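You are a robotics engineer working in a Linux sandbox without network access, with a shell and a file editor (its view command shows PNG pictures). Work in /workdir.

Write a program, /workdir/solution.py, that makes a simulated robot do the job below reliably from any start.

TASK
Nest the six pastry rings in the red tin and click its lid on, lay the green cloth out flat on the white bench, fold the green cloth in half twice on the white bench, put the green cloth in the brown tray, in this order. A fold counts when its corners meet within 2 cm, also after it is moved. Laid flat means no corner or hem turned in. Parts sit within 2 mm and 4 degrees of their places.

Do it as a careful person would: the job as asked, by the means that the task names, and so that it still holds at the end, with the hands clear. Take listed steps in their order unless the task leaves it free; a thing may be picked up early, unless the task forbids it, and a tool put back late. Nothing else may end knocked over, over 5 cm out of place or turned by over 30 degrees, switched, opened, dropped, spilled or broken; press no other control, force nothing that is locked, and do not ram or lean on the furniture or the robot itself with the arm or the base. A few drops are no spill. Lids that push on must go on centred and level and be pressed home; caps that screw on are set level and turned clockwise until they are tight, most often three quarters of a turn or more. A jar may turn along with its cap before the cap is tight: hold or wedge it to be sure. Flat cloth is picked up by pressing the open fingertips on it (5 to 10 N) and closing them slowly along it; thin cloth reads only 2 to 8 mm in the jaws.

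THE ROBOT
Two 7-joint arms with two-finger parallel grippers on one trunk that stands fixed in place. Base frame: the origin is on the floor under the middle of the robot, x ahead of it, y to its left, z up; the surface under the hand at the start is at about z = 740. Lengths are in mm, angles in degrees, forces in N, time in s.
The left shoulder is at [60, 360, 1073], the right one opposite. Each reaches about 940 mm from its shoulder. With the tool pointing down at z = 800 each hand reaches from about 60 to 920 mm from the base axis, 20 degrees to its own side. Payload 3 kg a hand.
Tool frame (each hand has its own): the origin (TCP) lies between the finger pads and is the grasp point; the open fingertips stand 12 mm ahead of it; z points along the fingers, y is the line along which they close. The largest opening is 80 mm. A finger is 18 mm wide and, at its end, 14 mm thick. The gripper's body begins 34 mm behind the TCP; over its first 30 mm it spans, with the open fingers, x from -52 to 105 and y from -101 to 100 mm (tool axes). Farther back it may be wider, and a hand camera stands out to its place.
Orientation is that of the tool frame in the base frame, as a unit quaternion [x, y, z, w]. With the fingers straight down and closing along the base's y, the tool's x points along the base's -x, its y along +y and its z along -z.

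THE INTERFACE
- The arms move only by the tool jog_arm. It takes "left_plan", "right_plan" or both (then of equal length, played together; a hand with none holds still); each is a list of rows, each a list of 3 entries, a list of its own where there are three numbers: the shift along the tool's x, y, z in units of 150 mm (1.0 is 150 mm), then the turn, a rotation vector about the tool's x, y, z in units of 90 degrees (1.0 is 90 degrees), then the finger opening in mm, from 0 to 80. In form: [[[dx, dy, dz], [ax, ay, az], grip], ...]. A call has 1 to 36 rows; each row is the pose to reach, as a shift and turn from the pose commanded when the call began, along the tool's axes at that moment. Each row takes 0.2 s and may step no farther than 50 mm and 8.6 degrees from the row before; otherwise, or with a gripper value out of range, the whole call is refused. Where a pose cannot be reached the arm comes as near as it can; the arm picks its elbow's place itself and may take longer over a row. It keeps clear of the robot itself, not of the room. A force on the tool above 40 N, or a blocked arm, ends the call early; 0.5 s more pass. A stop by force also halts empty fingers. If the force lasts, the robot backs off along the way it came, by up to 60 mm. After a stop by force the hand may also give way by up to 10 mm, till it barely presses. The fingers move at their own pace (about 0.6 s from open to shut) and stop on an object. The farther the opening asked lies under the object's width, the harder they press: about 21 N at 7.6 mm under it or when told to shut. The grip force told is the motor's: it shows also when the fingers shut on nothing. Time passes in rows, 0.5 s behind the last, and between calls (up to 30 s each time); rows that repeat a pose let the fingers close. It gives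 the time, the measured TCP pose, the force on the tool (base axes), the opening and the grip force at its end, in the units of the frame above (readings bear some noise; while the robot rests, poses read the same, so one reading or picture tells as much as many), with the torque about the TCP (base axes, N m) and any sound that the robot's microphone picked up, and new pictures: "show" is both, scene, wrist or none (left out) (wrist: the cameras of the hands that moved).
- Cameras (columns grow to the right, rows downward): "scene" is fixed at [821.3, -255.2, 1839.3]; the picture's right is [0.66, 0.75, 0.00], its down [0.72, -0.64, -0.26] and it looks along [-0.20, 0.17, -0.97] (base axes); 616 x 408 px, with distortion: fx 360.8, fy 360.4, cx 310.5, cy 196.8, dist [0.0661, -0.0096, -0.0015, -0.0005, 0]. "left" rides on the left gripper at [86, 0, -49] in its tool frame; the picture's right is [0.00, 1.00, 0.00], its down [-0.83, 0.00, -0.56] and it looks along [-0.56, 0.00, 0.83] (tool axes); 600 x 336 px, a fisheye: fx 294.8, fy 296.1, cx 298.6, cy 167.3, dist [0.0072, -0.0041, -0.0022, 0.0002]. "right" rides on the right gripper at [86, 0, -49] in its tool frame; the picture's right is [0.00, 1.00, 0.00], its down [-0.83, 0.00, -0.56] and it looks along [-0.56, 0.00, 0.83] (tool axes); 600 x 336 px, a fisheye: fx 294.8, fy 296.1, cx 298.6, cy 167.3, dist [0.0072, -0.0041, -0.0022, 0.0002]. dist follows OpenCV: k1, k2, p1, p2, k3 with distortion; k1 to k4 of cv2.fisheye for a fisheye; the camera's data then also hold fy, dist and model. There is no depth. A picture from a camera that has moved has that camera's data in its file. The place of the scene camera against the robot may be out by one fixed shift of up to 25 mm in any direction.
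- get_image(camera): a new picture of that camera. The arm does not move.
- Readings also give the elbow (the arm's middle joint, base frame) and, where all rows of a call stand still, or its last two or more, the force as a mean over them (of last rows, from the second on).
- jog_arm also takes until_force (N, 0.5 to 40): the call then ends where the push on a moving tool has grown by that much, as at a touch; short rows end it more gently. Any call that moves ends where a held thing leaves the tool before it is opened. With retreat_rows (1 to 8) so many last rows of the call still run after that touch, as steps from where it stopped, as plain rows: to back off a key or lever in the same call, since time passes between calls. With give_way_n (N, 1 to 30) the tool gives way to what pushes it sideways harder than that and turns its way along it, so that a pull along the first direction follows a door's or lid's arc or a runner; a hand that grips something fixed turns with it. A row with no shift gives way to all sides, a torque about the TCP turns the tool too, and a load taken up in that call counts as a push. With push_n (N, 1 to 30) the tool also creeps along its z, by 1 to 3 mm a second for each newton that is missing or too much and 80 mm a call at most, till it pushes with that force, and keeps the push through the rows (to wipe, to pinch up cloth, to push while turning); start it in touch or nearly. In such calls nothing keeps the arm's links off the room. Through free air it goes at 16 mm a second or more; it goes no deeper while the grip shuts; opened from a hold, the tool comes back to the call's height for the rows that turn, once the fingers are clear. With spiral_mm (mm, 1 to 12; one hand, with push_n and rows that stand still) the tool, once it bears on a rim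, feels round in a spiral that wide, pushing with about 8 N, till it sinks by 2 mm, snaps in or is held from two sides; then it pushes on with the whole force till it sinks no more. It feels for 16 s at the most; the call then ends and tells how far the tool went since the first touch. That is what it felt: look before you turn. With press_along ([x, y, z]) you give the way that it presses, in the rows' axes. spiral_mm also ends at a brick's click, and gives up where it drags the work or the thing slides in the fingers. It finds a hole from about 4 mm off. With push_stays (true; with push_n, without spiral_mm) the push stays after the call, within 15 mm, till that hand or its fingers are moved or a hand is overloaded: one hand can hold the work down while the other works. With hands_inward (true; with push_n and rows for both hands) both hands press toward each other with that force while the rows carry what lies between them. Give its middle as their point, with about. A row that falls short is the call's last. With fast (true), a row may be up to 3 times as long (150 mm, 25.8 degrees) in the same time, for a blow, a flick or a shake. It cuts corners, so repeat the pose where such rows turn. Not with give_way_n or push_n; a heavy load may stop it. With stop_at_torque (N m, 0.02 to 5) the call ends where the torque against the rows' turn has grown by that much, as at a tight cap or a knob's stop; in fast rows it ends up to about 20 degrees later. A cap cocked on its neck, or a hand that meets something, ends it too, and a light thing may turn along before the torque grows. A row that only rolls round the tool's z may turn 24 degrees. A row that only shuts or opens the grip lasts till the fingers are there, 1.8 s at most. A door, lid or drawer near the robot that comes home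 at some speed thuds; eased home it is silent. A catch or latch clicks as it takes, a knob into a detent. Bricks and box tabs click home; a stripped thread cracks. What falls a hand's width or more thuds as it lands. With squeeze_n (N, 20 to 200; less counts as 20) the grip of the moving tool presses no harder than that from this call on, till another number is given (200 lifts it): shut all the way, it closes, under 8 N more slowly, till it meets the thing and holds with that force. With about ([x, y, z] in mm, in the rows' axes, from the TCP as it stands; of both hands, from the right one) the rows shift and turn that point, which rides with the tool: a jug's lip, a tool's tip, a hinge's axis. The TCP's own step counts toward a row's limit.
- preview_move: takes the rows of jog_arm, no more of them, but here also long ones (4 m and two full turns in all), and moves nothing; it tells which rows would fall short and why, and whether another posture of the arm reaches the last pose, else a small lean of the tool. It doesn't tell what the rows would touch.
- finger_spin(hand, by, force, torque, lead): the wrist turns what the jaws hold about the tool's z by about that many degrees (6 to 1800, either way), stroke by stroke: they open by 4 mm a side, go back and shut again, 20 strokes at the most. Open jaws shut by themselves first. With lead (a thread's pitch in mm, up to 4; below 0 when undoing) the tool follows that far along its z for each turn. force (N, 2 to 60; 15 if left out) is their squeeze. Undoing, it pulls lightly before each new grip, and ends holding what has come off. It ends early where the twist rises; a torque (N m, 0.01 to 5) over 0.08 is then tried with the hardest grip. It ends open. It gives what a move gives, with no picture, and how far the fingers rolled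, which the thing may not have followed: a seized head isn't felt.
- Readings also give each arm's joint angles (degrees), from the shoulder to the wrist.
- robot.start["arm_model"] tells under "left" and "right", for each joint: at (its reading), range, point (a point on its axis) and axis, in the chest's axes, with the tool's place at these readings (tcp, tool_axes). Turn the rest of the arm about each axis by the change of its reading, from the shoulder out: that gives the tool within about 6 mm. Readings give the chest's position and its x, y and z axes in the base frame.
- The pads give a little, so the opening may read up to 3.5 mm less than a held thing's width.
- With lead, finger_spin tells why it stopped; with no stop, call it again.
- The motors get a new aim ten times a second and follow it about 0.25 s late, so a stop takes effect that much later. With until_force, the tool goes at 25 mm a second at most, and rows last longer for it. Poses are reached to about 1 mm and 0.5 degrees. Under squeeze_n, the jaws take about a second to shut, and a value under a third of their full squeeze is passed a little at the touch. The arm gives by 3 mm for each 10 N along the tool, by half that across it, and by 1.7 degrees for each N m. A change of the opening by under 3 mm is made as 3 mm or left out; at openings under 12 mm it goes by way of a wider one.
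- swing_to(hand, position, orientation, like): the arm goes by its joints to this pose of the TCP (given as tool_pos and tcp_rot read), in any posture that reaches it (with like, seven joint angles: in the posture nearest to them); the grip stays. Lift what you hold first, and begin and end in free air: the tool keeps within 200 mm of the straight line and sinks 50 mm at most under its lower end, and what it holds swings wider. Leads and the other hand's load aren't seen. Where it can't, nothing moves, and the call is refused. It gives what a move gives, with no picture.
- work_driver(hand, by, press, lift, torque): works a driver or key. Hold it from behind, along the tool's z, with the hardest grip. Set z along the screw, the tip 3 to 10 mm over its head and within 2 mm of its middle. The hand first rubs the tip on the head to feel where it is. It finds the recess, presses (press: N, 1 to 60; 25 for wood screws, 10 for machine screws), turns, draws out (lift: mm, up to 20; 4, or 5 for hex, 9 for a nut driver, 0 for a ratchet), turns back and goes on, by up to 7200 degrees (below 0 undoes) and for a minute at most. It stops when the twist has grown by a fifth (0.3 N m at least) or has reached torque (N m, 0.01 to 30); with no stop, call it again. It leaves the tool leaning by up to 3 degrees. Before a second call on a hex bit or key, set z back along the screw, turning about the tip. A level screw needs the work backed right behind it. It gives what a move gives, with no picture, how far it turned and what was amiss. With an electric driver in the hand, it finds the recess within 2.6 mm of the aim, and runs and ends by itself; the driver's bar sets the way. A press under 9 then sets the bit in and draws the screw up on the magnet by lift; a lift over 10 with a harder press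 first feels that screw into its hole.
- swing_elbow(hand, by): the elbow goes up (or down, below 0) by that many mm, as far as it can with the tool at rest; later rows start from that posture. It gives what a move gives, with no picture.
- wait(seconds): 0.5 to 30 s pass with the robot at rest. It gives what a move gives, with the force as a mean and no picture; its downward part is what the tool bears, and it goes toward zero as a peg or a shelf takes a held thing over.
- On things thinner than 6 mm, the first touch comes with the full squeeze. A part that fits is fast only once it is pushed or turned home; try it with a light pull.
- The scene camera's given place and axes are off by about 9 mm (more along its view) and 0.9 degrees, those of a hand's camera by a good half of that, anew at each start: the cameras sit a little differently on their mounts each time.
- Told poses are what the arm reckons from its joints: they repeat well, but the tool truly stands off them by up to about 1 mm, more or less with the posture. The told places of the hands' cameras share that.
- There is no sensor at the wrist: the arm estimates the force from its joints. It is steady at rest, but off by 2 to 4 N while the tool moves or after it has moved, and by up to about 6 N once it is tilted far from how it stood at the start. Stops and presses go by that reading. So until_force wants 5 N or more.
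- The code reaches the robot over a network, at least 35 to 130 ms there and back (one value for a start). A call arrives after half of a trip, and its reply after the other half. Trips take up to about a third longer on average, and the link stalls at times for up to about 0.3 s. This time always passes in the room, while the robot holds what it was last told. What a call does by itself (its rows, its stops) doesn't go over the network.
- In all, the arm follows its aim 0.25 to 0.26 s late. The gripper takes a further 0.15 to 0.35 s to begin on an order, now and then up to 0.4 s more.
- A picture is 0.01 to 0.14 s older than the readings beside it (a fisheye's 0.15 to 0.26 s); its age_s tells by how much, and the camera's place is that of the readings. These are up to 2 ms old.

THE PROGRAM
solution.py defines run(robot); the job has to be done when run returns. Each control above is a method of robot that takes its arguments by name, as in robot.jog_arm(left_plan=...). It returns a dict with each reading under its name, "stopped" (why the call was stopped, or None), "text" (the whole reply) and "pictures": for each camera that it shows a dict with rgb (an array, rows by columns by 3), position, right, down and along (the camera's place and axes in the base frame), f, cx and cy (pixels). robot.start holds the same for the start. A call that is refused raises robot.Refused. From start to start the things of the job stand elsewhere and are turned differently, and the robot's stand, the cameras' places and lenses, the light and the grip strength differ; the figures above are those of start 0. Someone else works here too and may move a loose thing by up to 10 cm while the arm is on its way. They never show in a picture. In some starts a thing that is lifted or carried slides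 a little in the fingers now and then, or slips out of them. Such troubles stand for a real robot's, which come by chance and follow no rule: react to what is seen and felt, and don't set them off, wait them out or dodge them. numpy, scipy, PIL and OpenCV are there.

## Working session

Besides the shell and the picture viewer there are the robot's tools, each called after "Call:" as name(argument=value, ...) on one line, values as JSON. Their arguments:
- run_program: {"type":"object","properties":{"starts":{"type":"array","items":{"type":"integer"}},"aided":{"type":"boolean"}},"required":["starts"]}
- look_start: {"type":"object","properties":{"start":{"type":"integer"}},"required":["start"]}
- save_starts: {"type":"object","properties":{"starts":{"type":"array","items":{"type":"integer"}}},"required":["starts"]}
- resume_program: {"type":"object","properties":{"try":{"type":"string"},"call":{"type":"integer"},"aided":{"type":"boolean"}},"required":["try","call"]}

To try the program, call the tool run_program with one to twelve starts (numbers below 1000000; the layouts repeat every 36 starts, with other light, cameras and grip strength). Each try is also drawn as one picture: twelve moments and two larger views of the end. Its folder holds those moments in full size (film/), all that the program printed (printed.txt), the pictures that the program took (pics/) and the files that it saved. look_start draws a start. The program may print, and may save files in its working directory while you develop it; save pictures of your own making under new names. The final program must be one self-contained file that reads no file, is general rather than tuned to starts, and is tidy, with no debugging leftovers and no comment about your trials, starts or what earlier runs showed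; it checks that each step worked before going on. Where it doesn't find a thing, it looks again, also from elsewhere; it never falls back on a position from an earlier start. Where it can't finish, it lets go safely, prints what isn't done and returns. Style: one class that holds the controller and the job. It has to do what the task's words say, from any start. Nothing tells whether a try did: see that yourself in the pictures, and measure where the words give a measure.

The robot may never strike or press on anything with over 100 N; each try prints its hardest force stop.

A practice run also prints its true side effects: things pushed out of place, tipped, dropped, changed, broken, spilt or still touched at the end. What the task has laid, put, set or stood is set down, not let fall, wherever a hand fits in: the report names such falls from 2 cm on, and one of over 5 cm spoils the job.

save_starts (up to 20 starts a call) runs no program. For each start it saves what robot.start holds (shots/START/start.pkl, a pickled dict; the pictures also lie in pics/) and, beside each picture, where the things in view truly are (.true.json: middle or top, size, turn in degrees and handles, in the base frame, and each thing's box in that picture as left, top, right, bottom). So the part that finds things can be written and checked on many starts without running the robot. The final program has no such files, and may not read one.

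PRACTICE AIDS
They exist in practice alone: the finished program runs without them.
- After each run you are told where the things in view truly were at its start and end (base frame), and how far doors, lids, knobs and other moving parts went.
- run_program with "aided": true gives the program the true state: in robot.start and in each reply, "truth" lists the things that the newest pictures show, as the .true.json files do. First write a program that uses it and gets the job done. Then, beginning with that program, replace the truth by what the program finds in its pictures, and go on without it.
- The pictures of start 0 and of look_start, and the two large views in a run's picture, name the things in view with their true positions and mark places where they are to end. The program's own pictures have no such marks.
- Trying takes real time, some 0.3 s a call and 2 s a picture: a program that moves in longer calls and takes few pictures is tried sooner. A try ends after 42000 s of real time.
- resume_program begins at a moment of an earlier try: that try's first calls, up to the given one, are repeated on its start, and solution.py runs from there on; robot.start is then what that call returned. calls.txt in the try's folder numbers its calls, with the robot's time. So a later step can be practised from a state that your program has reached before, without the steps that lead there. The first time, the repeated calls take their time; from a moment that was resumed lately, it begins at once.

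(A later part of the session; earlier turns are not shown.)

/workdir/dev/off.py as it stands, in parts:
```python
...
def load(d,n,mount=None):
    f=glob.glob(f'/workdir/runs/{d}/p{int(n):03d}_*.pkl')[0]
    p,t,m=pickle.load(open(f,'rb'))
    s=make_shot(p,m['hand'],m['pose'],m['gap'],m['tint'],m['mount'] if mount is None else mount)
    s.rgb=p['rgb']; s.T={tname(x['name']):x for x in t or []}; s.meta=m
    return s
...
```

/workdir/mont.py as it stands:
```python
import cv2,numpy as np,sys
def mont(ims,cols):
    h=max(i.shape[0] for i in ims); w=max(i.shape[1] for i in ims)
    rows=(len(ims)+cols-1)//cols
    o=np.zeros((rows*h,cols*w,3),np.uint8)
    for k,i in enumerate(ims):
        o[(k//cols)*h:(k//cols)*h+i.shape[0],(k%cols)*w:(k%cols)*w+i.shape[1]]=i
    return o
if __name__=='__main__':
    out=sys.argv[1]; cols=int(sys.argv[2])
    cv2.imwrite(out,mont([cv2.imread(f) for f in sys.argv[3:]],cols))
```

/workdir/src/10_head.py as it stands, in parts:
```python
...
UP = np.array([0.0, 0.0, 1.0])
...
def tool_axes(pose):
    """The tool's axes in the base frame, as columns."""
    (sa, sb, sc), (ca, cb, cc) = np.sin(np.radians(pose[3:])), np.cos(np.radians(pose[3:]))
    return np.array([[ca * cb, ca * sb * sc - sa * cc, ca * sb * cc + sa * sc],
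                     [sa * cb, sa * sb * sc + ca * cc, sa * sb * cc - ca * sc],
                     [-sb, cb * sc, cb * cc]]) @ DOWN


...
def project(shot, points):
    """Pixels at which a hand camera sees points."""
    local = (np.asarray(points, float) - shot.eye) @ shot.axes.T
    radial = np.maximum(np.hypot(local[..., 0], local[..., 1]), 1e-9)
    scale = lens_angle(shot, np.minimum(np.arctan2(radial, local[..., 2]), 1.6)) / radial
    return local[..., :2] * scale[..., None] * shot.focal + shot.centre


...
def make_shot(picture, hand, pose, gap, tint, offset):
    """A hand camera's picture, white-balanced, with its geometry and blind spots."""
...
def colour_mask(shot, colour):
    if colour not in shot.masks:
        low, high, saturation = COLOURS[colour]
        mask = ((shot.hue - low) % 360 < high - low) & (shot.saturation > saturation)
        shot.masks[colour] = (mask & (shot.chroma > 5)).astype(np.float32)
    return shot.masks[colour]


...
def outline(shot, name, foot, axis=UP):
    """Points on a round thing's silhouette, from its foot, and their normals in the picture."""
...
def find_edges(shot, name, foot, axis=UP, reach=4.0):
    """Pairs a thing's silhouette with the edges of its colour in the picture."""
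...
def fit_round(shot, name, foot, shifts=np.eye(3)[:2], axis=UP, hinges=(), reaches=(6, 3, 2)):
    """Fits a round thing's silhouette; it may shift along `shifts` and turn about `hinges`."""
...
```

```bash
cd /workdir; cat dev/dev.py dev/cd.py dev/g0.py dev/g5.py; cat sl.py; cat mv.py fv.py
```

```text
import pickle, time, traceback
np.set_printoptions(precision=1, suppress=True, linewidth=220)
def log(*a):
    with open('log.txt','a') as f: print(*a,file=f)
def tname(n): return n.replace(' pastry ring','').replace('red tin lid','lid').replace('red tin','tin').replace('green cloth','cloth')
class Dev(Job):
    n=0
    def __init__(s,robot):
        super().__init__(robot); s.T={}; s.see(robot.start); s.t0=time.time()
    def see(s,r):
        for t in r.get('truth') or []: s.T[tname(t['name'])]=t
    def log(s,*a): log(f"[{s.state['clock']:.0f}s p{s.n}]",*a)
    def jog(s,plans,**o):
        super().jog(plans,**o)
        for l in s.state['text'].split('\n'):
            if not l.startswith(('left_','right_','chest','clock','left joints allow','right joints allow','stops so far')) and 'as much as was asked' not in l: s.log('  !',l[:200])
    def shoot(s,hand):
        real=s.robot.get_image; box={}
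        class P:
            def get_image(_,camera):
                box['r']=real(camera=camera); return box['r']
        rob=s.robot; s.robot=P()
        try: shot=super().shoot(hand)
        finally: s.robot=rob
        s.n+=1; s.see(box['r']); shot.n=s.n
        pickle.dump((box['r']['pictures'][hand],box['r'].get('truth'),dict(hand=hand,pose=shot.pose,gap=s.gap(hand),tint=s.tint[hand],mount=s.mount[hand])),open(f'p{s.n:03d}_{hand}.pkl','wb'))
        return shot
    def scene(s):
        r=s.robot.get_image(camera='scene'); s.n+=1; s.see(r)
        pickle.dump((r['pictures']['scene'],r.get('truth'),{}),open(f'p{s.n:03d}_scene.pkl','wb'))
def traced(name,show=lambda s,a,r:''):
    f=getattr(Job,name)
    def g(s,*a,**k):
        try: r=f(s,*a,**k)
        except Failed as e:
            s.log(name,'FAILED',e); raise
        s.log(name,*[x for x in a if isinstance(x,str)],show(s,a,r)); return r
    setattr(Dev,name,g)
def guarded(s,f):
    try: f()
    except Failed as e: s.log('FAILED',e); print('FAILED',e)
    except Exception: s.log(traceback.format_exc()); print(traceback.format_exc().strip().split("\n")[-1][:150])
    s.log('END real',int(time.time()-s.t0))
def own(s):
    c=s.T.get('cloth')
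    if not c: return ''
    o=np.array(c['own_corners']); d=np.linalg.norm(o[:,None]-o,axis=2); n=np.sort(d,axis=1)
    return f"own {[[int(round(v)) for v in p] for p in o]} nn {n[:,1].max():.0f} all {d.max():.0f} open {c['lies_open']} top {c['top_z']:.0f}".replace(', ',',')
def mapimg(s,shot,points=None):
    rgb=pickle.load(open(f'p{shot.n:03d}_{shot.hand}.pkl','rb'))[0]['rgb']
    im=map_of(shot,np.ascontiguousarray(rgb[...,::-1]))
    if points is not None:
        for c in find_corners(points): cv2.circle(im,tuple(int(v) for v in to_cells(c.tip)),4,(0,255,255),1)
    for p in (s.T.get('cloth') or {}).get('own_corners',[]): cv2.drawMarker(im,tuple(int(v) for v in to_cells(p)),(0,0,255),cv2.MARKER_CROSS,5,1)
    cv2.imwrite(f'm{shot.n:03d}.jpg',im[:400,130:650][::-1,::-1])
_shoot=Dev.shoot
def shoot(s,hand):
    s.last=_shoot(s,hand); return s.last
Dev.shoot=shoot
def rs(r): return f"mid {r.middle} ax {r.axis:.0f} L {r.lengths} B {r.breadths} rough {r.rough:.0f} blunt {r.blunt:.0f}"
def see_show(s,a,r):
    r=r[0]
    mapimg(s,s.last,r)
    if r is None: return 'none'
    return f"area {area(r)/1e3:.0f} "+' '.join(f"({c.tip[0]:.0f},{c.tip[1]:.0f} a{c.angle:.0f} b{c.blunt:.0f})" for c in find_corners(r))+'\n      '+rs(fit_rectangle(r))+'\n      '+own(s)
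traced('cloth_outline',see_show)
def G(s): return f"gaps {s.gap(LEFT)} {s.gap(RIGHT)}"
def F(s,h): return np.array(s.state[h+'_contact_force'])
_jog=Dev.jog
def jog(s,plans,**o):
    _jog(s,plans,**o)
    if 'push_n' in o and 'press_along' not in o and list(plans.values())[0][-1][2]==0: s.log('pinch',*[f"{x} {s.pose(x)} Fz {F(s,x)[2]:.0f} gap {s.gap(x)}" for x in plans])
Dev.jog=jog
traced('stretch',lambda s,a,r:f"{r:.0f} {G(s)} F {F(s,LEFT)} {F(s,RIGHT)}")
traced('trail',lambda s,a,r:f"{a[1]:.0f} gap {s.gap(a[0])}")
traced('lay',lambda s,a,r:f"{G(s)} {s.pose(LEFT)} {s.pose(RIGHT)}")
traced('slide_tin',lambda s,a,r:f"{s.places['tin']}")
traced('find_tray',lambda s,a,r:rs(s.tray)+f" true {s.T.get('brown tray',{}).get('centre')}")
traced('make_room',lambda s,a,r:f"work {s.work} near {s.near_edge:.0f} left {s.left_edge:.0f}")
traced('choose_edge',lambda s,a,r:'none' if r[0] is None else f"{r[0].corners[LEFT].tip} {r[0].corners[RIGHT].tip} way {r[0].way} flaw {r[0].flaw:.0f} {'SHORT' if r[0].short else ''} {'OVER' if r[1] else ''}")
traced('open_corner',lambda s,a,r:f'{a[0].tip} {a[0].size:.0f}')
for _n in ('put_down','lay_by_diagonal','lay_by_edge','take_anywhere','fold_first','fold_second','stow','slide_tray','spread'): traced(_n)
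_seam=seam_contrast
def seam_contrast(shot,start,along):
    r=_seam(shot,start,along); log(f'   seam p{shot.n} {start} {heading(along):.0f} {r:.3f}'); return r
MOUNTS={27:([4.58,-3.06,6.69,.52,-.66,.04,.32],[-2.85,-2.75,8.06,-.21,.23,-.01,.33]),11:([.93,1.96,-12.39,-.07,.4,-.62,.09],[4.05,3.38,.16,-.43,.86,.04,.12])}
def resumed(robot,st=None,mount=None):
    s=Dev(robot); s.scene()
    s.mount={h:np.array(m,float) for h,m in zip(HANDS,mount or MOUNTS[st])}
    for h in HANDS: s.grip[h]=80. if s.gap(h)>12 else 0.
    b=s.T['white bench']['top']; s.near_edge=b[0]-340; s.left_edge=b[1]+610
    t=s.T.get('tin') or s.T['lid']; s.places={'tin':np.r_[t['centre'][:2],BENCH_Z]}; s.places['lid']=s.places['tin']; s.nested=[*RINGS,'lid']
    c=np.array(s.T['brown tray']['centre'][:2] if 'brown tray' in s.T else s.T['shift tray']['top'][:2]); s.tray_home=(np.array([b[0]-140,b[1]-400.]),0.)
    s.tray=SimpleNamespace(middle=c,axis=0.,corners=c+np.array([[-160,-125],[160,-125],[160,125],[-160,125.]]))
    s.work=np.array([max(s.near_edge+190,600),max(b[1]+30,0)],float); s.tin_home=np.array([s.near_edge+200,b[1]+250.]); s.cloth=np.array(s.T['cloth']['centre'][:2])
    return s
_carry=Job.move_pair
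def move_pair(s,*a,**k):
    r=_carry(s,*a,**k)
    if getattr(s,'verbose',0): s.scene(); s.log('  carry',np.array(a[-1][:5]),G(s),own(s))
    return r
Job.move_pair=move_pair
def J(s): return ' '.join(str([int(q) for q in s.state[h+'_joint angles']]).replace(' ','') for h in HANDS)
_cn=corner_near
def corner_near(shot,xy,way,reach,z=BENCH_Z+2):
    s=Dev.me
    try: r=_cn(shot,xy,way,reach,z)
    except Failed: mapimg(s,shot); log(f'   corner p{shot.n} {shot.hand} NOT FOUND near {xy}'); raise
    c=r; r=c.tip
    o=np.array((s.T.get('cloth') or {}).get('own_corners',[[0,0,0]])); o=o[np.argsort(np.linalg.norm(o[:,:2]-r,axis=1)+(o[:,2]>765)*99)]
    mapimg(s,shot); log(f'   corner p{shot.n} {shot.hand} {r} moved {r-xy} true-seen {o[0,:2]-r} z{o[0,2]:.0f} a{c.angle:.0f}'); return c
_init=Dev.__init__
def init(s,robot): _init(s,robot); Dev.me=s; s.stroke=8.; s.peel=12.; s.k1=(29.,54.); s.scoop_pitch=11.
Dev.__init__=init
def rel(s,line):
    o=oc(s); f=direction(line-90); l=direction(line); d=np.linalg.norm(o[:,None]-o,axis=2)
    return f"(v,u,z) {[[round((q-o[0])[:2]@f),round((q-o[0])[:2]@l),round(q[2])] for q in o]} nn {np.sort(d,axis=1)[:,1].max():.0f} all {d.max():.0f}".replace(', ',',')
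def side_views(s,xy,yaws,hand=LEFT):
    s.grip[hand]=80.
    for yaw in yaws:
        p=pose_at(np.array(xy)-25*direction(yaw),795,yaw); s.look_from(hand,p,z=800)
def oc(s): s.scene(); return np.array(s.T['cloth']['own_corners'])
def dbg(s):
    if getattr(s,'verbose',0): s.scene(); s.log('  at',s.pose(LEFT),s.pose(RIGHT),G(s),own(s))
    if getattr(s,'verbose',0)>1 and s.pose(LEFT)[2]<800: s.shoot(LEFT); s.shoot(RIGHT)
Job.dbg=dbg
_pinch=Job.pinch
def pinch(s,poses,ways=None):
    _pinch(s,poses,ways); s.dbg()
Job.pinch=pinch
def spread_rows(s,hand,openings,pitches,now_pitch,fw,pin):
    here=s.pose(hand); g0=max(s.gap(hand),4); out=[]
    for g,p in zip(openings,pitches):
        q=shifted(turned(here,across(fw),p-now_pitch),pin*fw*(max(g,4)-g0)/2)
        r=s.rows(hand,[q])[0]; r[2]=float(g); out.append(r)
    return out

_see=Job.see_cloth
def see_cloth(s,*a,**k):
    if s.state['clock']>getattr(s,'limit',1500): raise RuntimeError('dev time limit')
    return _see(s,*a,**k)
Job.see_cloth=see_cloth
MOUNTS[10]=[[-2.2, -0.43, -7.26, 0.24, -0.1, -0.14, 0.26], [3.31, -0.51, 7.36, 0.13, 0.21, -0.07, 0.35]]
def shake(s,hands,offsets):
    s.jog({h:s.rows(h,[shifted(s.pose(h),np.array(o,float)) for o in offsets]) for h in hands},fast=True)

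_td=Job.touch_down
def touch_down(s,poses):
    _td(s,poses); s.log('touch',*[f"{h} z {s.pose(h)[2]:.1f} Fz {F(s,h)[2]:.0f}" for h in poses])
Job.touch_down=touch_down
def corner_views(s,tag,hand,tip,yaw0,views):
    s.park(OTHER[hand]); s.grip[hand]=80.; ns=[]
    for dy,tilt,z,d in views:
        yaw=yaw0+dy; m=s.bearing(hand,tip)-SIDE[hand]*45; yaw=m+wrap(yaw-m)
        p=pose_at(tip,z,yaw,tilt); p[:2]-=(tool_axes(p)@CAMERA)[:2]+d*direction(yaw)
        if s.slack(hand,p)<5: ns.append(0); continue
        ns.append(s.look_from(hand,p,z=808).n)
    s.go(hand,s.lean(hand,raised(s.pose(hand),860)))
    s.log('VIEWS',tag,hand,ns,tip,round(yaw0))
def stack(s):
    o=oc(s); d=np.linalg.norm(o[:,None]-o,axis=2); r=o[np.argsort(o[:,2])]
    k=[[round(q[0]-r[0,0]),round(q[1]-r[0,1]),round(q[2]-BENCH_Z)] for q in o]
    return f"{k} at {r[0,:2].round()} nn {np.sort(d,axis=1)[:,1].max():.0f} all {d.max():.0f} top {s.T['cloth']['top_z']-BENCH_Z:.0f}".replace(', ',',')
def pairs(s):
    o=oc(s); d=np.linalg.norm(o[:,None]-o,axis=2)+np.eye(4)*999; a=int(np.argmax(o[:,0])); b=int(np.argmin(o[:,0])); out=[]
    for i in (a,b):
        j=int(d[i].argmin()); lo,hi=sorted((i,j),key=lambda k:o[k,2]); out.append(f"{o[lo,:2].round()} T-L {(o[hi]-o[lo]).round()} own{lo}")
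    return ' '.join(out)+f" nn {d.min(axis=1).max():.0f}"
def mark(s,*a):
    s.log('MARK',*a)
    if getattr(s,'loud',0): print(f"[{s.state['clock']:.0f}]",*a)
V2=[(0,-12,800,85),(45,-12,800,85),(-45,-12,800,85),(0,25,815,10)]
def after(name,f):
    g=getattr(Dev,name)
    def h(s,*a,**k):
        r=g(s,*a,**k)
        if s.T: f(s,a,r)
        return r
    setattr(Dev,name,h)
def f2(s,a,r):
    mark(s,'fold2',stack(s)); o=oc(s); corner_views(s,'f2',LEFT,np.median(o[:,:2],axis=0),-45,V2)
after('spread',lambda s,a,r:(s.scene(),mark(s,'flat',own(s))))
after('fold_first',lambda s,a,r:mark(s,'fold1',pairs(s)))
after('fold_second',f2)
after('iron',lambda s,a,r:len(a[0])==2 and s.log('  ironed',stack(s)))
after('seen_ends',lambda s,a,r:s.log('  ends',r[LEFT],r[RIGHT],G(s),stack(s)))
after('stow',lambda s,a,r:mark(s,'stowed',stack(s)))
after('make_room',lambda s,a,r:s.log('MOUNT',[np.round(s.mount[h],2).tolist() for h in HANDS]))
_lf=lies_folded
def lies_folded(p,n):
    r=_lf(p,n); log('   lies_folded',n,r,rs(fit_rectangle(p,snap=0))); return r
def whole(s):
    s.do(); s.scene()
    if s.T: mark(s,'end',stack(s)); print('end',stack(s))
def run(robot):
    s=Dev(robot); s.limit=1500; guarded(s,lambda:whole(s))
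import sys,re,glob
# sl.py RUN [from to] : compact spread log
for d in sorted(glob.glob(f'runs/{sys.argv[1]}*')):
    t0,t1=(int(sys.argv[2]),int(sys.argv[3])) if len(sys.argv)>2 else (0,9999)
    print('==',d); L=open(d+'/log.txt').read().split('\n'); out=[]; t=0; last=''
    for i,l in enumerate(L):
        m=re.match(r'\[(\d+)s p(\d+)\] (.*)',l)
        if not m: continue
        t=int(m[1]); b=m[3]
        if not t0<=t<=t1: continue
        if b.startswith('cloth_outline area'): last=f"p{m[2]} a{b.split()[2]}"
        elif b.startswith('choose_edge'): out.append(f"\n{t} {last} "+('none' if 'none' in b else re.sub(r'\.\d','',b[12:]).replace('  ',' ')))
        elif b.startswith('pinch'): out.append('g'+'/'.join(re.findall(r'gap ([\d.]+)',b)))
        elif b.startswith('stretch') and 'FAILED' not in b: out.append('S'+b.split()[1])
        elif b.startswith('trail') and 'FAILED' not in b: out.append('t'+b.split()[1][0])
        elif 'FAILED' in b: out.append('<'+b.replace('FAILED ','')[:50]+'>')
        elif b.startswith('MARK'): out.append('\n'+b[:150])
        elif b.startswith('  !'): out.append('!'+re.sub(r'.*?(\d+ N|out of reach|heard.{0,12}|fell short|blocked|left the).*',r'\1',b)[:40])
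    txt=' '.join(out).replace('!out of reach','!R').replace('the hands were held up','HELD').replace('a pinch missed the cloth','MISS').replace('the cloth slipped','SLIP')
    txt=re.sub(r'(!R )+','!R ',txt); lines=[]; prev=''; n=0
    for l in txt.split('\n'):
        key=re.sub(r'[\d.]+','',l).strip()
        if key==prev and 'MISS' in l: n+=1; continue
        if n: lines.append(f'  (x{n})'); n=0
        prev=key; lines.append(l)
    print('\n'.join(lines)+(f' (x{n})' if n else ''))
import sys,glob,cv2,pickle,numpy as np
from mont import mont
# mv.py RUN cols items : N = picture, mN = map
d=sorted(glob.glob(f'runs/{sys.argv[1]}*'))[-1]; ims=[]
for n in sys.argv[3:]:
    dd=d
    if ':' in n: dd,n=n.split(':'); dd=sorted(glob.glob(f'runs/*{dd}'))[-1]
    if n[0]=='m': im=cv2.imread(f'{dd}/m{int(n[1:]):03d}.jpg')[30:340,20:520]
    else:
        f=glob.glob(f'{dd}/p{int(n):03d}_*.pkl')[0]; im=np.ascontiguousarray(pickle.load(open(f,'rb'))[0]['rgb'][...,::-1])
        im=cv2.resize(im[10:345,120:560],(407,310)) if 'scene' in f else cv2.resize(im,(500,280),interpolation=cv2.INTER_AREA)
    im=np.ascontiguousarray(im); cv2.putText(im,n,(3,14),0,.5,(0,255,255),1); ims.append(im)
cv2.imwrite('view/a.png',mont(ims,int(sys.argv[2])))
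import sys,glob,cv2,pickle,numpy as np
from mont import mont
# fv.py RUN cols S:N,N ... : bright top views of the cloth with true corners
exec(open('src/10_head.py').read())
ims=[]
for it in sys.argv[3:]:
    st,ns=it.split(':')
    for n in ns.split(','):
        pic,truth,x=pickle.load(open(glob.glob(f'runs/{sys.argv[1]}_start{st}/p{int(n):03d}_*.pkl')[0],'rb'))
        shot=make_shot(pic,x['hand'],x['pose'],x['gap'],x['tint'],x['mount'])
        c=[t for t in truth if 'cloth' in t['name']][0]; o=np.array(c['own_corners']); m=np.array(c['centre'][:2]); k=1.45
        r,cc=np.indices((310,390)); xy=np.dstack([m[0]-(r-155)*k,m[1]-(cc-195)*k,np.full(r.shape,742.)])
        im=cv2.remap(np.ascontiguousarray(pic['rgb'][...,::-1]),project(shot,xy).astype(np.float32),None,cv2.INTER_CUBIC)
        g=im.astype(np.float32); im=np.clip(g*150/np.median(g[130:180,170:220,1]),0,255).astype(np.uint8)
        for q in o: cv2.circle(im,(int(195-(q[1]-m[1])/k),int(155-(q[0]-m[0])/k)),2,(0,0,255),-1)
        cv2.putText(im,f"{st}:{n} {c['lies_open']}",(150,155),0,.5,(0,0,255),1); ims.append(im)
cv2.imwrite('view/a.png',mont(ims,int(sys.argv[2])))
```

```bash
cd /workdir; cat runs/100_start3/log.txt | cut -c1-220 | head -40; cat runs/100_start3/printed.txt | head; ls runs/100_start3 | head -80; head -60 runs/100_start3/calls.txt | cut -c1-160
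```

```text
[251s p44] MARK end [[0,0,1],[86,-73,1],[79,-204,40],[-41,-250,1]] at [585.  38.] nn 134 all 253 top 74
[251s p45] END real 257
Not done: nesting the rings and closing the tin, because the teal ring has shifted in the fingers.
Not done: folding the cloth and putting it in the tray.
end [[0,0,1],[86,-73,1],[79,-204,40],[-41,-250,1]] at [585.  38.] nn 134 all 253 top 74
calls.txt
film
film.png
log.txt
p001_left.pkl
p002_left.pkl
p003_left.pkl
p004_left.pkl
p005_left.pkl
p006_left.pkl
p007_left.pkl
p008_left.pkl
p009_left.pkl
p010_right.pkl
p011_right.pkl
p012_right.pkl
p013_right.pkl
p014_left.pkl
p015_left.pkl
p016_left.pkl
p017_left.pkl
p018_left.pkl
p019_left.pkl
p020_left.pkl
p021_left.pkl
p022_left.pkl
p023_left.pkl
p024_left.pkl
p025_left.pkl
p026_left.pkl
p027_left.pkl
p028_left.pkl
p029_left.pkl
p030_left.pkl
p031_left.pkl
p032_left.pkl
p033_left.pkl
p034_left.pkl
p035_left.pkl
p036_left.pkl
p037_left.pkl
p038_left.pkl
p039_left.pkl
p040_left.pkl
p041_left.pkl
p042_left.pkl
p043_scene.pkl
p044_scene.pkl
p045_scene.pkl
pics
printed.txt
solution.py
1 3.1 s jog_arm
2 5.1 s jog_arm
3 5.2 s get_image
4 7.8 s jog_arm
5 7.9 s get_image
6 11.5 s jog_arm
7 11.6 s get_image
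8 17.0 s jog_arm
9 17.1 s get_image
10 19.1 s jog_arm
11 19.2 s get_image
12 22.8 s jog_arm
13 22.9 s get_image
14 26.5 s jog_arm
15 26.6 s get_image
16 30.3 s jog_arm
17 30.3 s get_image
18 33.2 s jog_arm
19 33.3 s get_image
20 39.1 s jog_arm
21 41.8 s swing_to
22 46.7 s jog_arm
23 46.8 s get_image
24 49.2 s jog_arm
25 49.3 s get_image
26 53.7 s jog_arm
27 53.8 s get_image
28 60.0 s jog_arm
29 60.1 s get_image
30 64.5 s jog_arm
31 69.1 s jog_arm
32 69.2 s get_image
33 72.9 s jog_arm
34 72.9 s get_image
35 76.3 s jog_arm
36 76.4 s get_image
37 77.5 s jog_arm
38 79.0 s jog_arm
39 80.1 s jog_arm
40 81.3 s jog_arm
41 84.3 s jog_arm
42 84.4 s get_image
43 87.5 s jog_arm
44 90.2 s jog_arm
45 91.4 s jog_arm
46 92.3 s jog_arm
47 95.4 s jog_arm
48 95.5 s get_image
49 99.1 s jog_arm
50 99.2 s get_image
51 103.2 s jog_arm
52 103.3 s get_image
53 106.0 s jog_arm
54 106.1 s get_image
55 107.2 s jog_arm
56 108.7 s jog_arm
57 109.8 s jog_arm
58 111.0 s jog_arm
59 114.0 s jog_arm
60 114.1 s get_image
```

```bash
cd /workdir; awk -F'[][s ]' '/^\[/{ if ($2<200) print }' runs/100_start10/log.txt | cut -c1-260 | head -40; echo; grep -n " N" runs/100_start11/log.txt | grep '!' | cut -c1-250 | head
```

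```text
[76s p15]   ! stopped in row 12 (left hand): the held thing left the tool; the commanded pose is now the measured one
[124s p27]   ! stopped in row 1 (left hand): the force on the tool passed its limit at 100 N (the readings are from after the stop); the commanded pose is now the measured one

1:[254s p38]   ! stopped in row 1 (left hand): the force on the tool passed its limit at 40 N (the readings are from after the stop); the commanded pose is now the measured one
```

```bash
cd /workdir; python3 mv.py 100_start3 3 15 16 17 20 21 25 26 30 31
```

```text
(no output)
```

View /workdir/view/a.png

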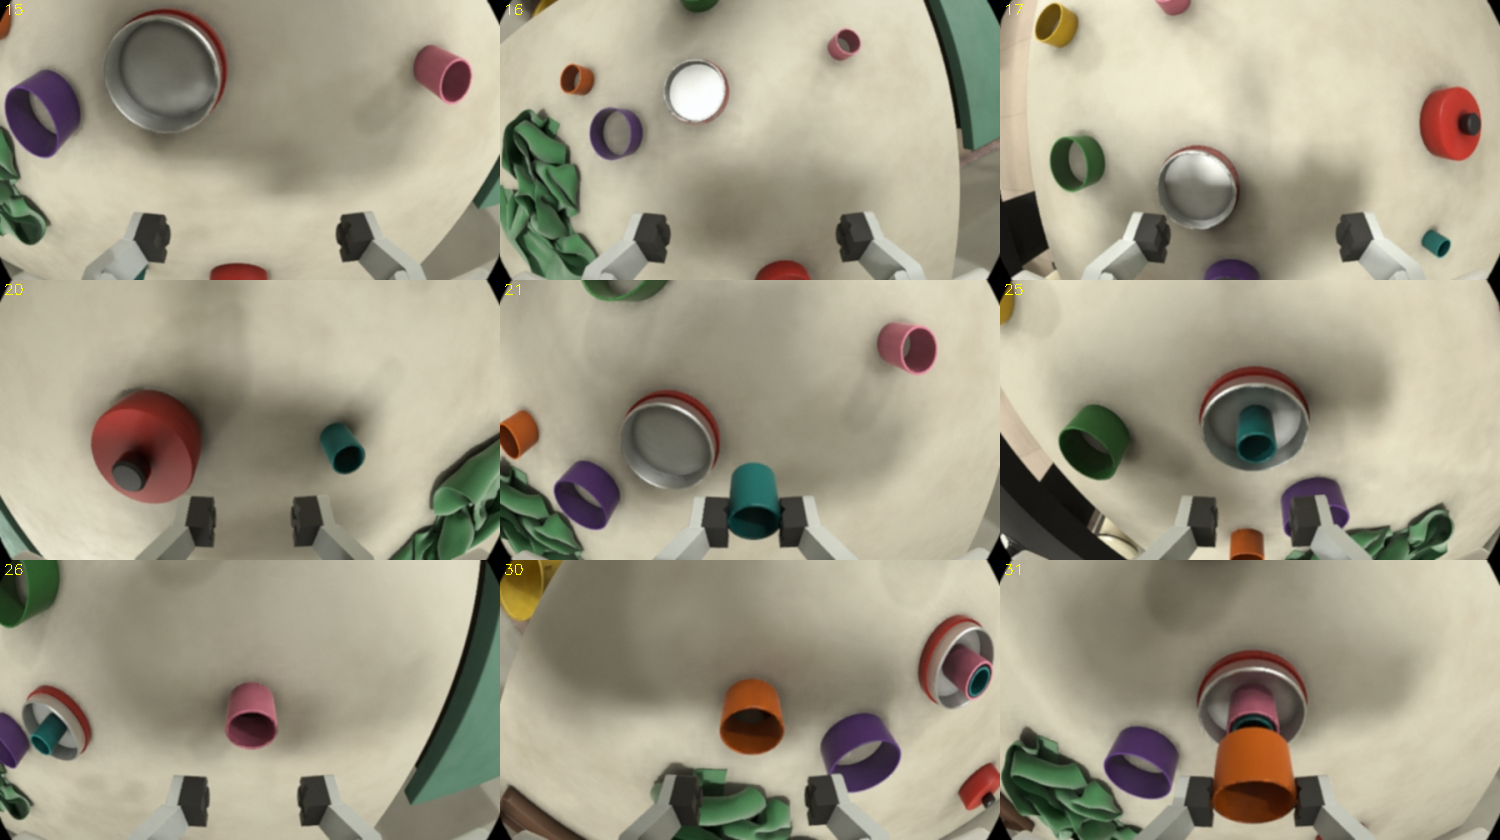

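```bash
cd /workdir; sed -i "s#^d=sorted(glob.glob(f'runs/{sys.argv\[1\]}\*'))\[-1\]#d=(glob.glob(f'runs/{sys.argv[1]}') or sorted(glob.glob(f'runs/{sys.argv[1]}*')))[-1]#" mv.py; python3 mv.py 100_start3 3 15 16 17 20 21 22
```

```text
(no output)
```

View /workdir/view/a.png

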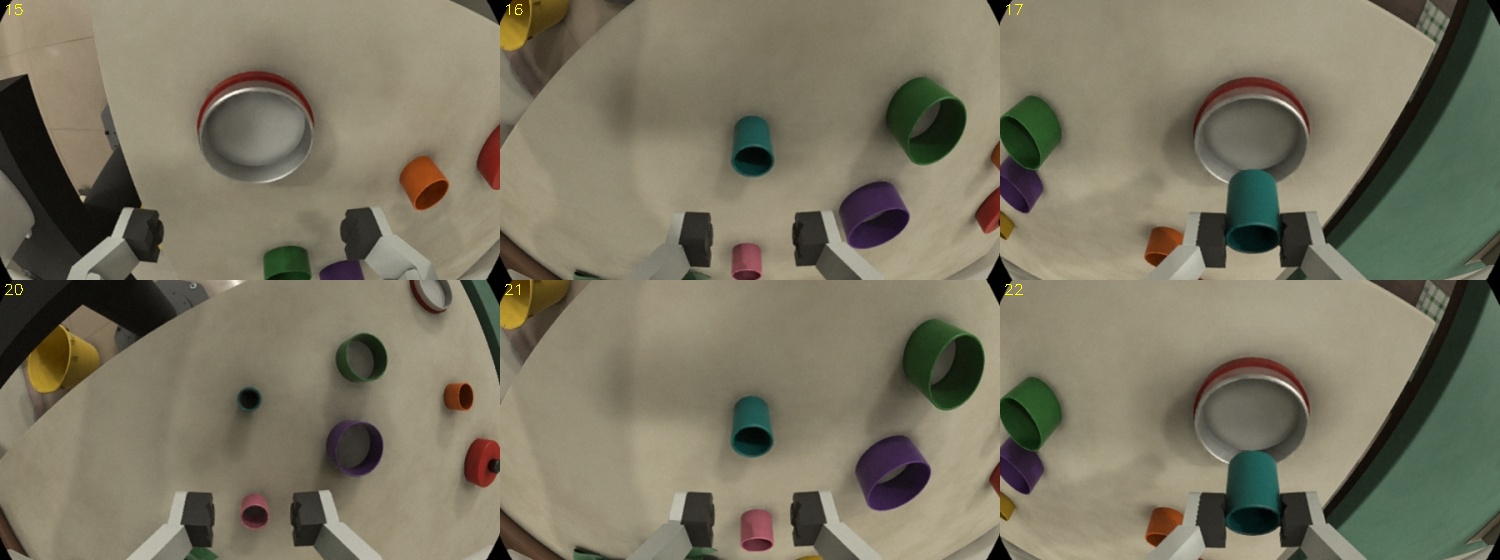

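```bash
cd /workdir; cat > /tmp/h1.py <<'E'
import pickle,glob,sys
exec(open('/workdir/src/10_head.py').read())
np.set_printoptions(precision=2,suppress=True,linewidth=200)
ims=[]
for n in (17,22,27):
    pic,truth,x=pickle.load(open(glob.glob(f'runs/100_start3/p{n:03d}_*.pkl')[0],'rb'))
    shot=make_shot(pic,x['hand'],x['pose'],x['gap'],x['tint'],x['mount'])
    t=[t for t in truth if 'teal' in t['name']][0]; print(x['mount'],x['tint'],x['pose'],x['gap']); print(t)
    foot=x['pose'][:3]-32*UP; ax=tool_axes(shot.pose)
    f=fit_round(shot,'teal',foot,reaches=(8,4,2)); print(f, f.foot-foot)
    for sunk in (0,6): f=fit_round(shot,'teal',foot-UP*sunk,np.eye(3),hinges=[ax[:,1]],reaches=(14,6,2)); print(f,f.foot-foot)
    im=np.ascontiguousarray(pic['rgb'][...,::-1]); m=colour_mask(shot,'teal')
    k=4; c=cv2.resize(im[180:330,240:370],None,fx=k,fy=k); mm=cv2.resize((m*shot.visible*155+shot.visible*100)[180:330,240:370].astype(np.uint8),None,fx=k,fy=k)
    e=find_edges(shot,'teal',f.foot,f.axis,2)
    for p in project(shot,f.foot+outline(shot,'teal',f.foot,f.axis)[0]): cv2.circle(c,(int((p[0]-239.5)*k),int((p[1]-179.5)*k)),2,(0,0,255),-1)
    for p in e.pixels: cv2.circle(c,(int((p[0]-239.5)*k),int((p[1]-179.5)*k)),1,(0,255,255),-1)
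    if n==17: ims+= [c,cv2.cvtColor(mm,cv2.COLOR_GRAY2BGR)]
cv2.imwrite('view/a.png',np.hstack(ims))
E
python3 /tmp/h1.py
```

```text
[-2.76  2.04  1.18  0.27 -0.66  0.04  0.12] [1.09 1.04 0.87] [409.5  460.7  823.1   16.1   -0.21  -0.15] 22.1
{'name': 'teal pastry ring', 'centre': [410.0, 461.0, 806.0], 'size': [23.0, 23.0, 30.0], 'yaw': -70.0, 'tilt': 0, 'foot_top_z': [791.0, 821.0]}
namespace(foot=array([408.56, 460.35, 791.1 ]), axis=array([0., 0., 1.]), match=0.7, count=35) [-0.94 -0.35  0.  ]
namespace(foot=array([410.69, 460.73, 790.23]), axis=array([-0.12, -0.03,  0.99]), match=0.68, count=34) [ 1.19  0.03 -0.87]
namespace(foot=array([410.73, 460.8 , 790.31]), axis=array([-0.13, -0.04,  0.99]), match=0.6274509803921569, count=32) [ 1.23  0.1  -0.79]
[-2.76  2.04  1.18  0.27 -0.66  0.04  0.12] [1.09 1.04 0.87] [409.4  460.5  822.7   16.1   -0.1   -0.13] 22.1
{'name': 'teal pastry ring', 'centre': [410.0, 461.0, 806.0], 'size': [23.0, 23.0, 30.0], 'yaw': -70.0, 'tilt': 0, 'foot_top_z': [791.0, 822.0]}
namespace(foot=array([409.8 , 460.87, 790.7 ]), axis=array([0., 0., 1.]), match=0.64, count=32) [0.4  0.37 0.  ]
namespace(foot=array([411.73, 461.66, 789.78]), axis=array([-0.1 , -0.03,  1.  ]), match=0.7142857142857143, count=35) [ 2.33  1.16 -0.92]
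namespace(foot=array([411.72, 461.65, 789.72]), axis=array([-0.09, -0.03,  1.  ]), match=0.673469387755102, count=33) [ 2.32  1.15 -0.98]
[-2.76  2.04  1.18  0.27 -0.66  0.04  0.12] [1.09 1.04 0.87] [410.8  460.6  821.7   15.51   0.     0.  ] 22.1
{'name': 'teal pastry ring', 'centre': [411.0, 461.0, 805.0], 'size': [23.0, 23.0, 30.0], 'yaw': -71.0, 'tilt': 0, 'foot_top_z': [790.0, 820.0]}
namespace(foot=array([410.18, 460.23, 789.7 ]), axis=array([0., 0., 1.]), match=0.78, count=39) [-0.62 -0.37  0.  ]
namespace(foot=array([412.16, 460.87, 789.27]), axis=array([-0.14, -0.04,  0.99]), match=0.7, count=35) [ 1.36  0.27 -0.43]
namespace(foot=array([412.08, 460.78, 789.22]), axis=array([-0.13, -0.03,  0.99]), match=0.68, count=34) [ 1.28  0.18 -0.48]
```

View /workdir/view/a.png

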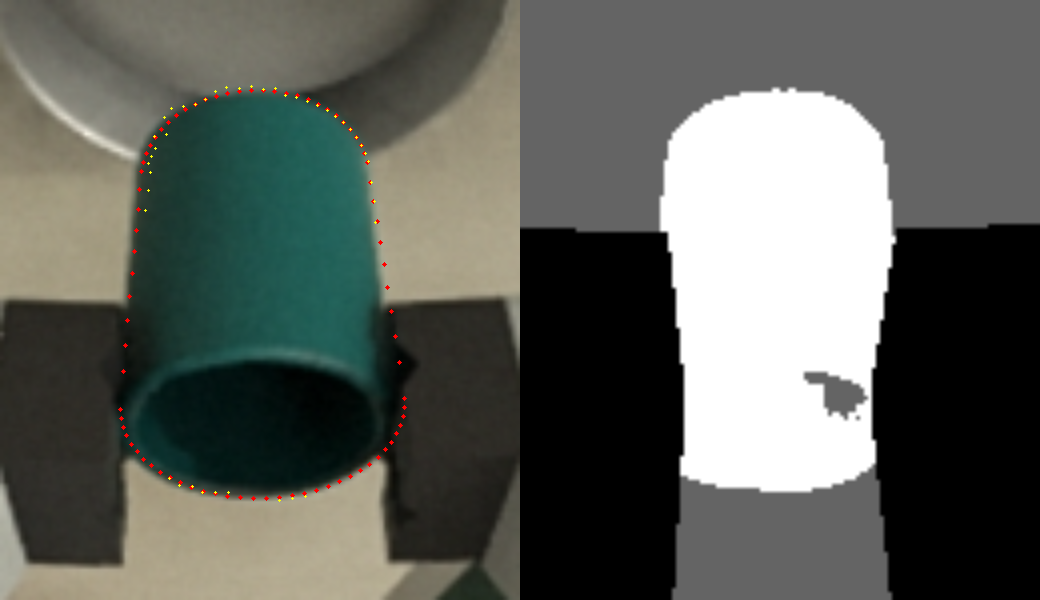

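```bash
cd /workdir; sed -n 30,75p runs/100_start10/calls.txt | tr '\n' ';'; python3 mv.py 100_start10 3 15 16 17 18 19 20 21 22 23 24 25 26 27 28 29; python3 - <<'E'
import pickle,glob,numpy as np
for n in range(14,32):
    pic,truth,x=pickle.load(open(glob.glob(f'/workdir/runs/100_start10/p{n:03d}_*.pkl')[0],'rb'))
    print(n,x['hand'],np.round(x['pose']),x['gap'],[(t['name'][:6],t['centre'],t.get('tilt')) for t in truth if t['name'][:4] in('teal','pink') or t['name']=='red tin'])
E
```

```text
30 60.4 s get_image;31 64.0 s jog_arm;32 64.1 s get_image;33 67.8 s jog_arm;34 67.9 s get_image;35 69.0 s jog_arm;36 70.4 s jog_arm;37 71.6 s jog_arm;38 72.7 s jog_arm;39 75.8 s jog_arm;40 76.7 s jog_arm;41 77.7 s jog_arm;42 79.1 s jog_arm;43 79.1 s get_image;44 82.8 s jog_arm;45 82.8 s get_image;46 86.9 s jog_arm;47 86.9 s get_image;48 90.0 s jog_arm;49 90.0 s get_image;50 91.8 s jog_arm;51 92.8 s jog_arm;52 94.7 s jog_arm;53 94.7 s get_image;54 98.3 s jog_arm;55 98.4 s get_image;56 101.8 s jog_arm;57 101.9 s get_image;58 105.2 s jog_arm;59 105.2 s get_image;60 106.9 s jog_arm;61 108.5 s jog_arm;62 110.6 s jog_arm;63 110.6 s get_image;64 114.2 s jog_arm;65 114.3 s get_image;66 117.8 s jog_arm;67 117.8 s get_image;68 121.0 s jog_arm;69 121.1 s get_image;70 122.8 s jog_arm;71 124.5 s jog_arm;72 126.6 s jog_arm;73 126.6 s get_image;74 130.2 s jog_arm;75 130.3 s get_image;14 left [552. 471. 824. -92.   0.  -0.] 80.1 [('red ti', [551.0, 470.0, 750.0], 0), ('pink p', [432.0, 206.0, 755.0], 0), ('teal p', [380.0, 103.0, 755.0], 0)]
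15 left [378. 104. 820. -39.  -0.   0.] 34.3 [('red ti', [551.0, 470.0, 750.0], 0), ('pink p', [432.0, 206.0, 755.0], 0), ('teal p', [380.0, 103.0, 755.0], 0)]
16 left [552. 471. 824.  13.   0.  -0.] 11.1 [('red ti', [551.0, 470.0, 750.0], 0), ('pink p', [432.0, 206.0, 755.0], 0), ('teal p', [476.0, 374.0, 752.0], 90)]
17 left [552. 470. 824. -77.  -0.   0.] 11.1 [('red ti', [551.0, 470.0, 750.0], 0), ('pink p', [432.0, 206.0, 755.0], 0), ('teal p', [476.0, 374.0, 752.0], 90)]
18 left [596. 468. 914.  11.  30.  -0.] 11.1 [('red ti', [551.0, 470.0, 750.0], 0), ('pink p', [432.0, 206.0, 755.0], 0), ('teal p', [476.0, 374.0, 752.0], 90)]
19 left [478. 374. 826.  35.   0.   0.] 38.9 [('red ti', [551.0, 470.0, 750.0], 0), ('pink p', [432.0, 206.0, 755.0], 0), ('teal p', [476.0, 374.0, 752.0], 90)]
20 left [551. 470. 825.  28.  -0.   0.] 38.9 [('red ti', [551.0, 470.0, 750.0], 0), ('pink p', [432.0, 206.0, 755.0], 0), ('teal p', [476.0, 374.0, 752.0], 90)]
21 left [551. 470. 824. -62.  -0.  -0.] 38.9 [('red ti', [551.0, 470.0, 750.0], 0), ('pink p', [432.0, 206.0, 755.0], 0), ('teal p', [476.0, 374.0, 752.0], 90)]
22 left [527. 376. 915.   2.  30.   0.] 38.9 [('red ti', [551.0, 470.0, 750.0], 0), ('pink p', [432.0, 206.0, 755.0], 0), ('teal p', [476.0, 374.0, 752.0], 90)]
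23 left [477. 374. 826.  35.   0.  -0.] 38.9 [('red ti', [551.0, 470.0, 750.0], 0), ('pink p', [432.0, 206.0, 755.0], 0), ('teal p', [476.0, 374.0, 752.0], 90)]
24 left [552. 470. 825.  28.   0.  -0.] 38.9 [('red ti', [551.0, 470.0, 750.0], 0), ('pink p', [432.0, 206.0, 755.0], 0), ('teal p', [476.0, 374.0, 752.0], 90)]
25 left [552. 471. 824. -62.   0.   0.] 38.9 [('red ti', [551.0, 470.0, 750.0], 0), ('pink p', [432.0, 206.0, 755.0], 0), ('teal p', [476.0, 374.0, 752.0], 90)]
26 left [527. 376. 915.   2.  30.  -0.] 38.9 [('red ti', [551.0, 470.0, 750.0], 0), ('pink p', [432.0, 206.0, 755.0], 0), ('teal p', [476.0, 374.0, 752.0], 90)]
27 left [477. 375. 826.  35.  -0.  -0.] 38.9 [('red ti', [551.0, 470.0, 750.0], 0), ('pink p', [432.0, 206.0, 755.0], 0), ('teal p', [476.0, 374.0, 752.0], 90)]
28 left [552. 470. 824.  28.   0.  -0.] 38.9 [('red ti', [551.0, 470.0, 750.0], 0), ('pink p', [432.0, 206.0, 755.0], 0), ('teal p', [476.0, 374.0, 752.0], 90)]
29 left [552. 471. 824. -63.   0.   0.] 38.9 [('red ti', [551.0, 470.0, 750.0], 0), ('pink p', [432.0, 206.0, 755.0], 0), ('teal p', [476.0, 374.0, 752.0], 90)]
30 left [527. 376. 915.   2.  30.  -0.] 38.9 [('red ti', [551.0, 470.0, 750.0], 0), ('pink p', [432.0, 206.0, 755.0], 0), ('teal p', [476.0, 374.0, 752.0], 90)]
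31 left [477. 375. 826.  35.   0.  -0.] 38.9 [('red ti', [551.0, 470.0, 750.0], 0), ('pink p', [432.0, 206.0, 755.0], 0), ('teal p', [476.0, 374.0, 752.0], 90)]
```

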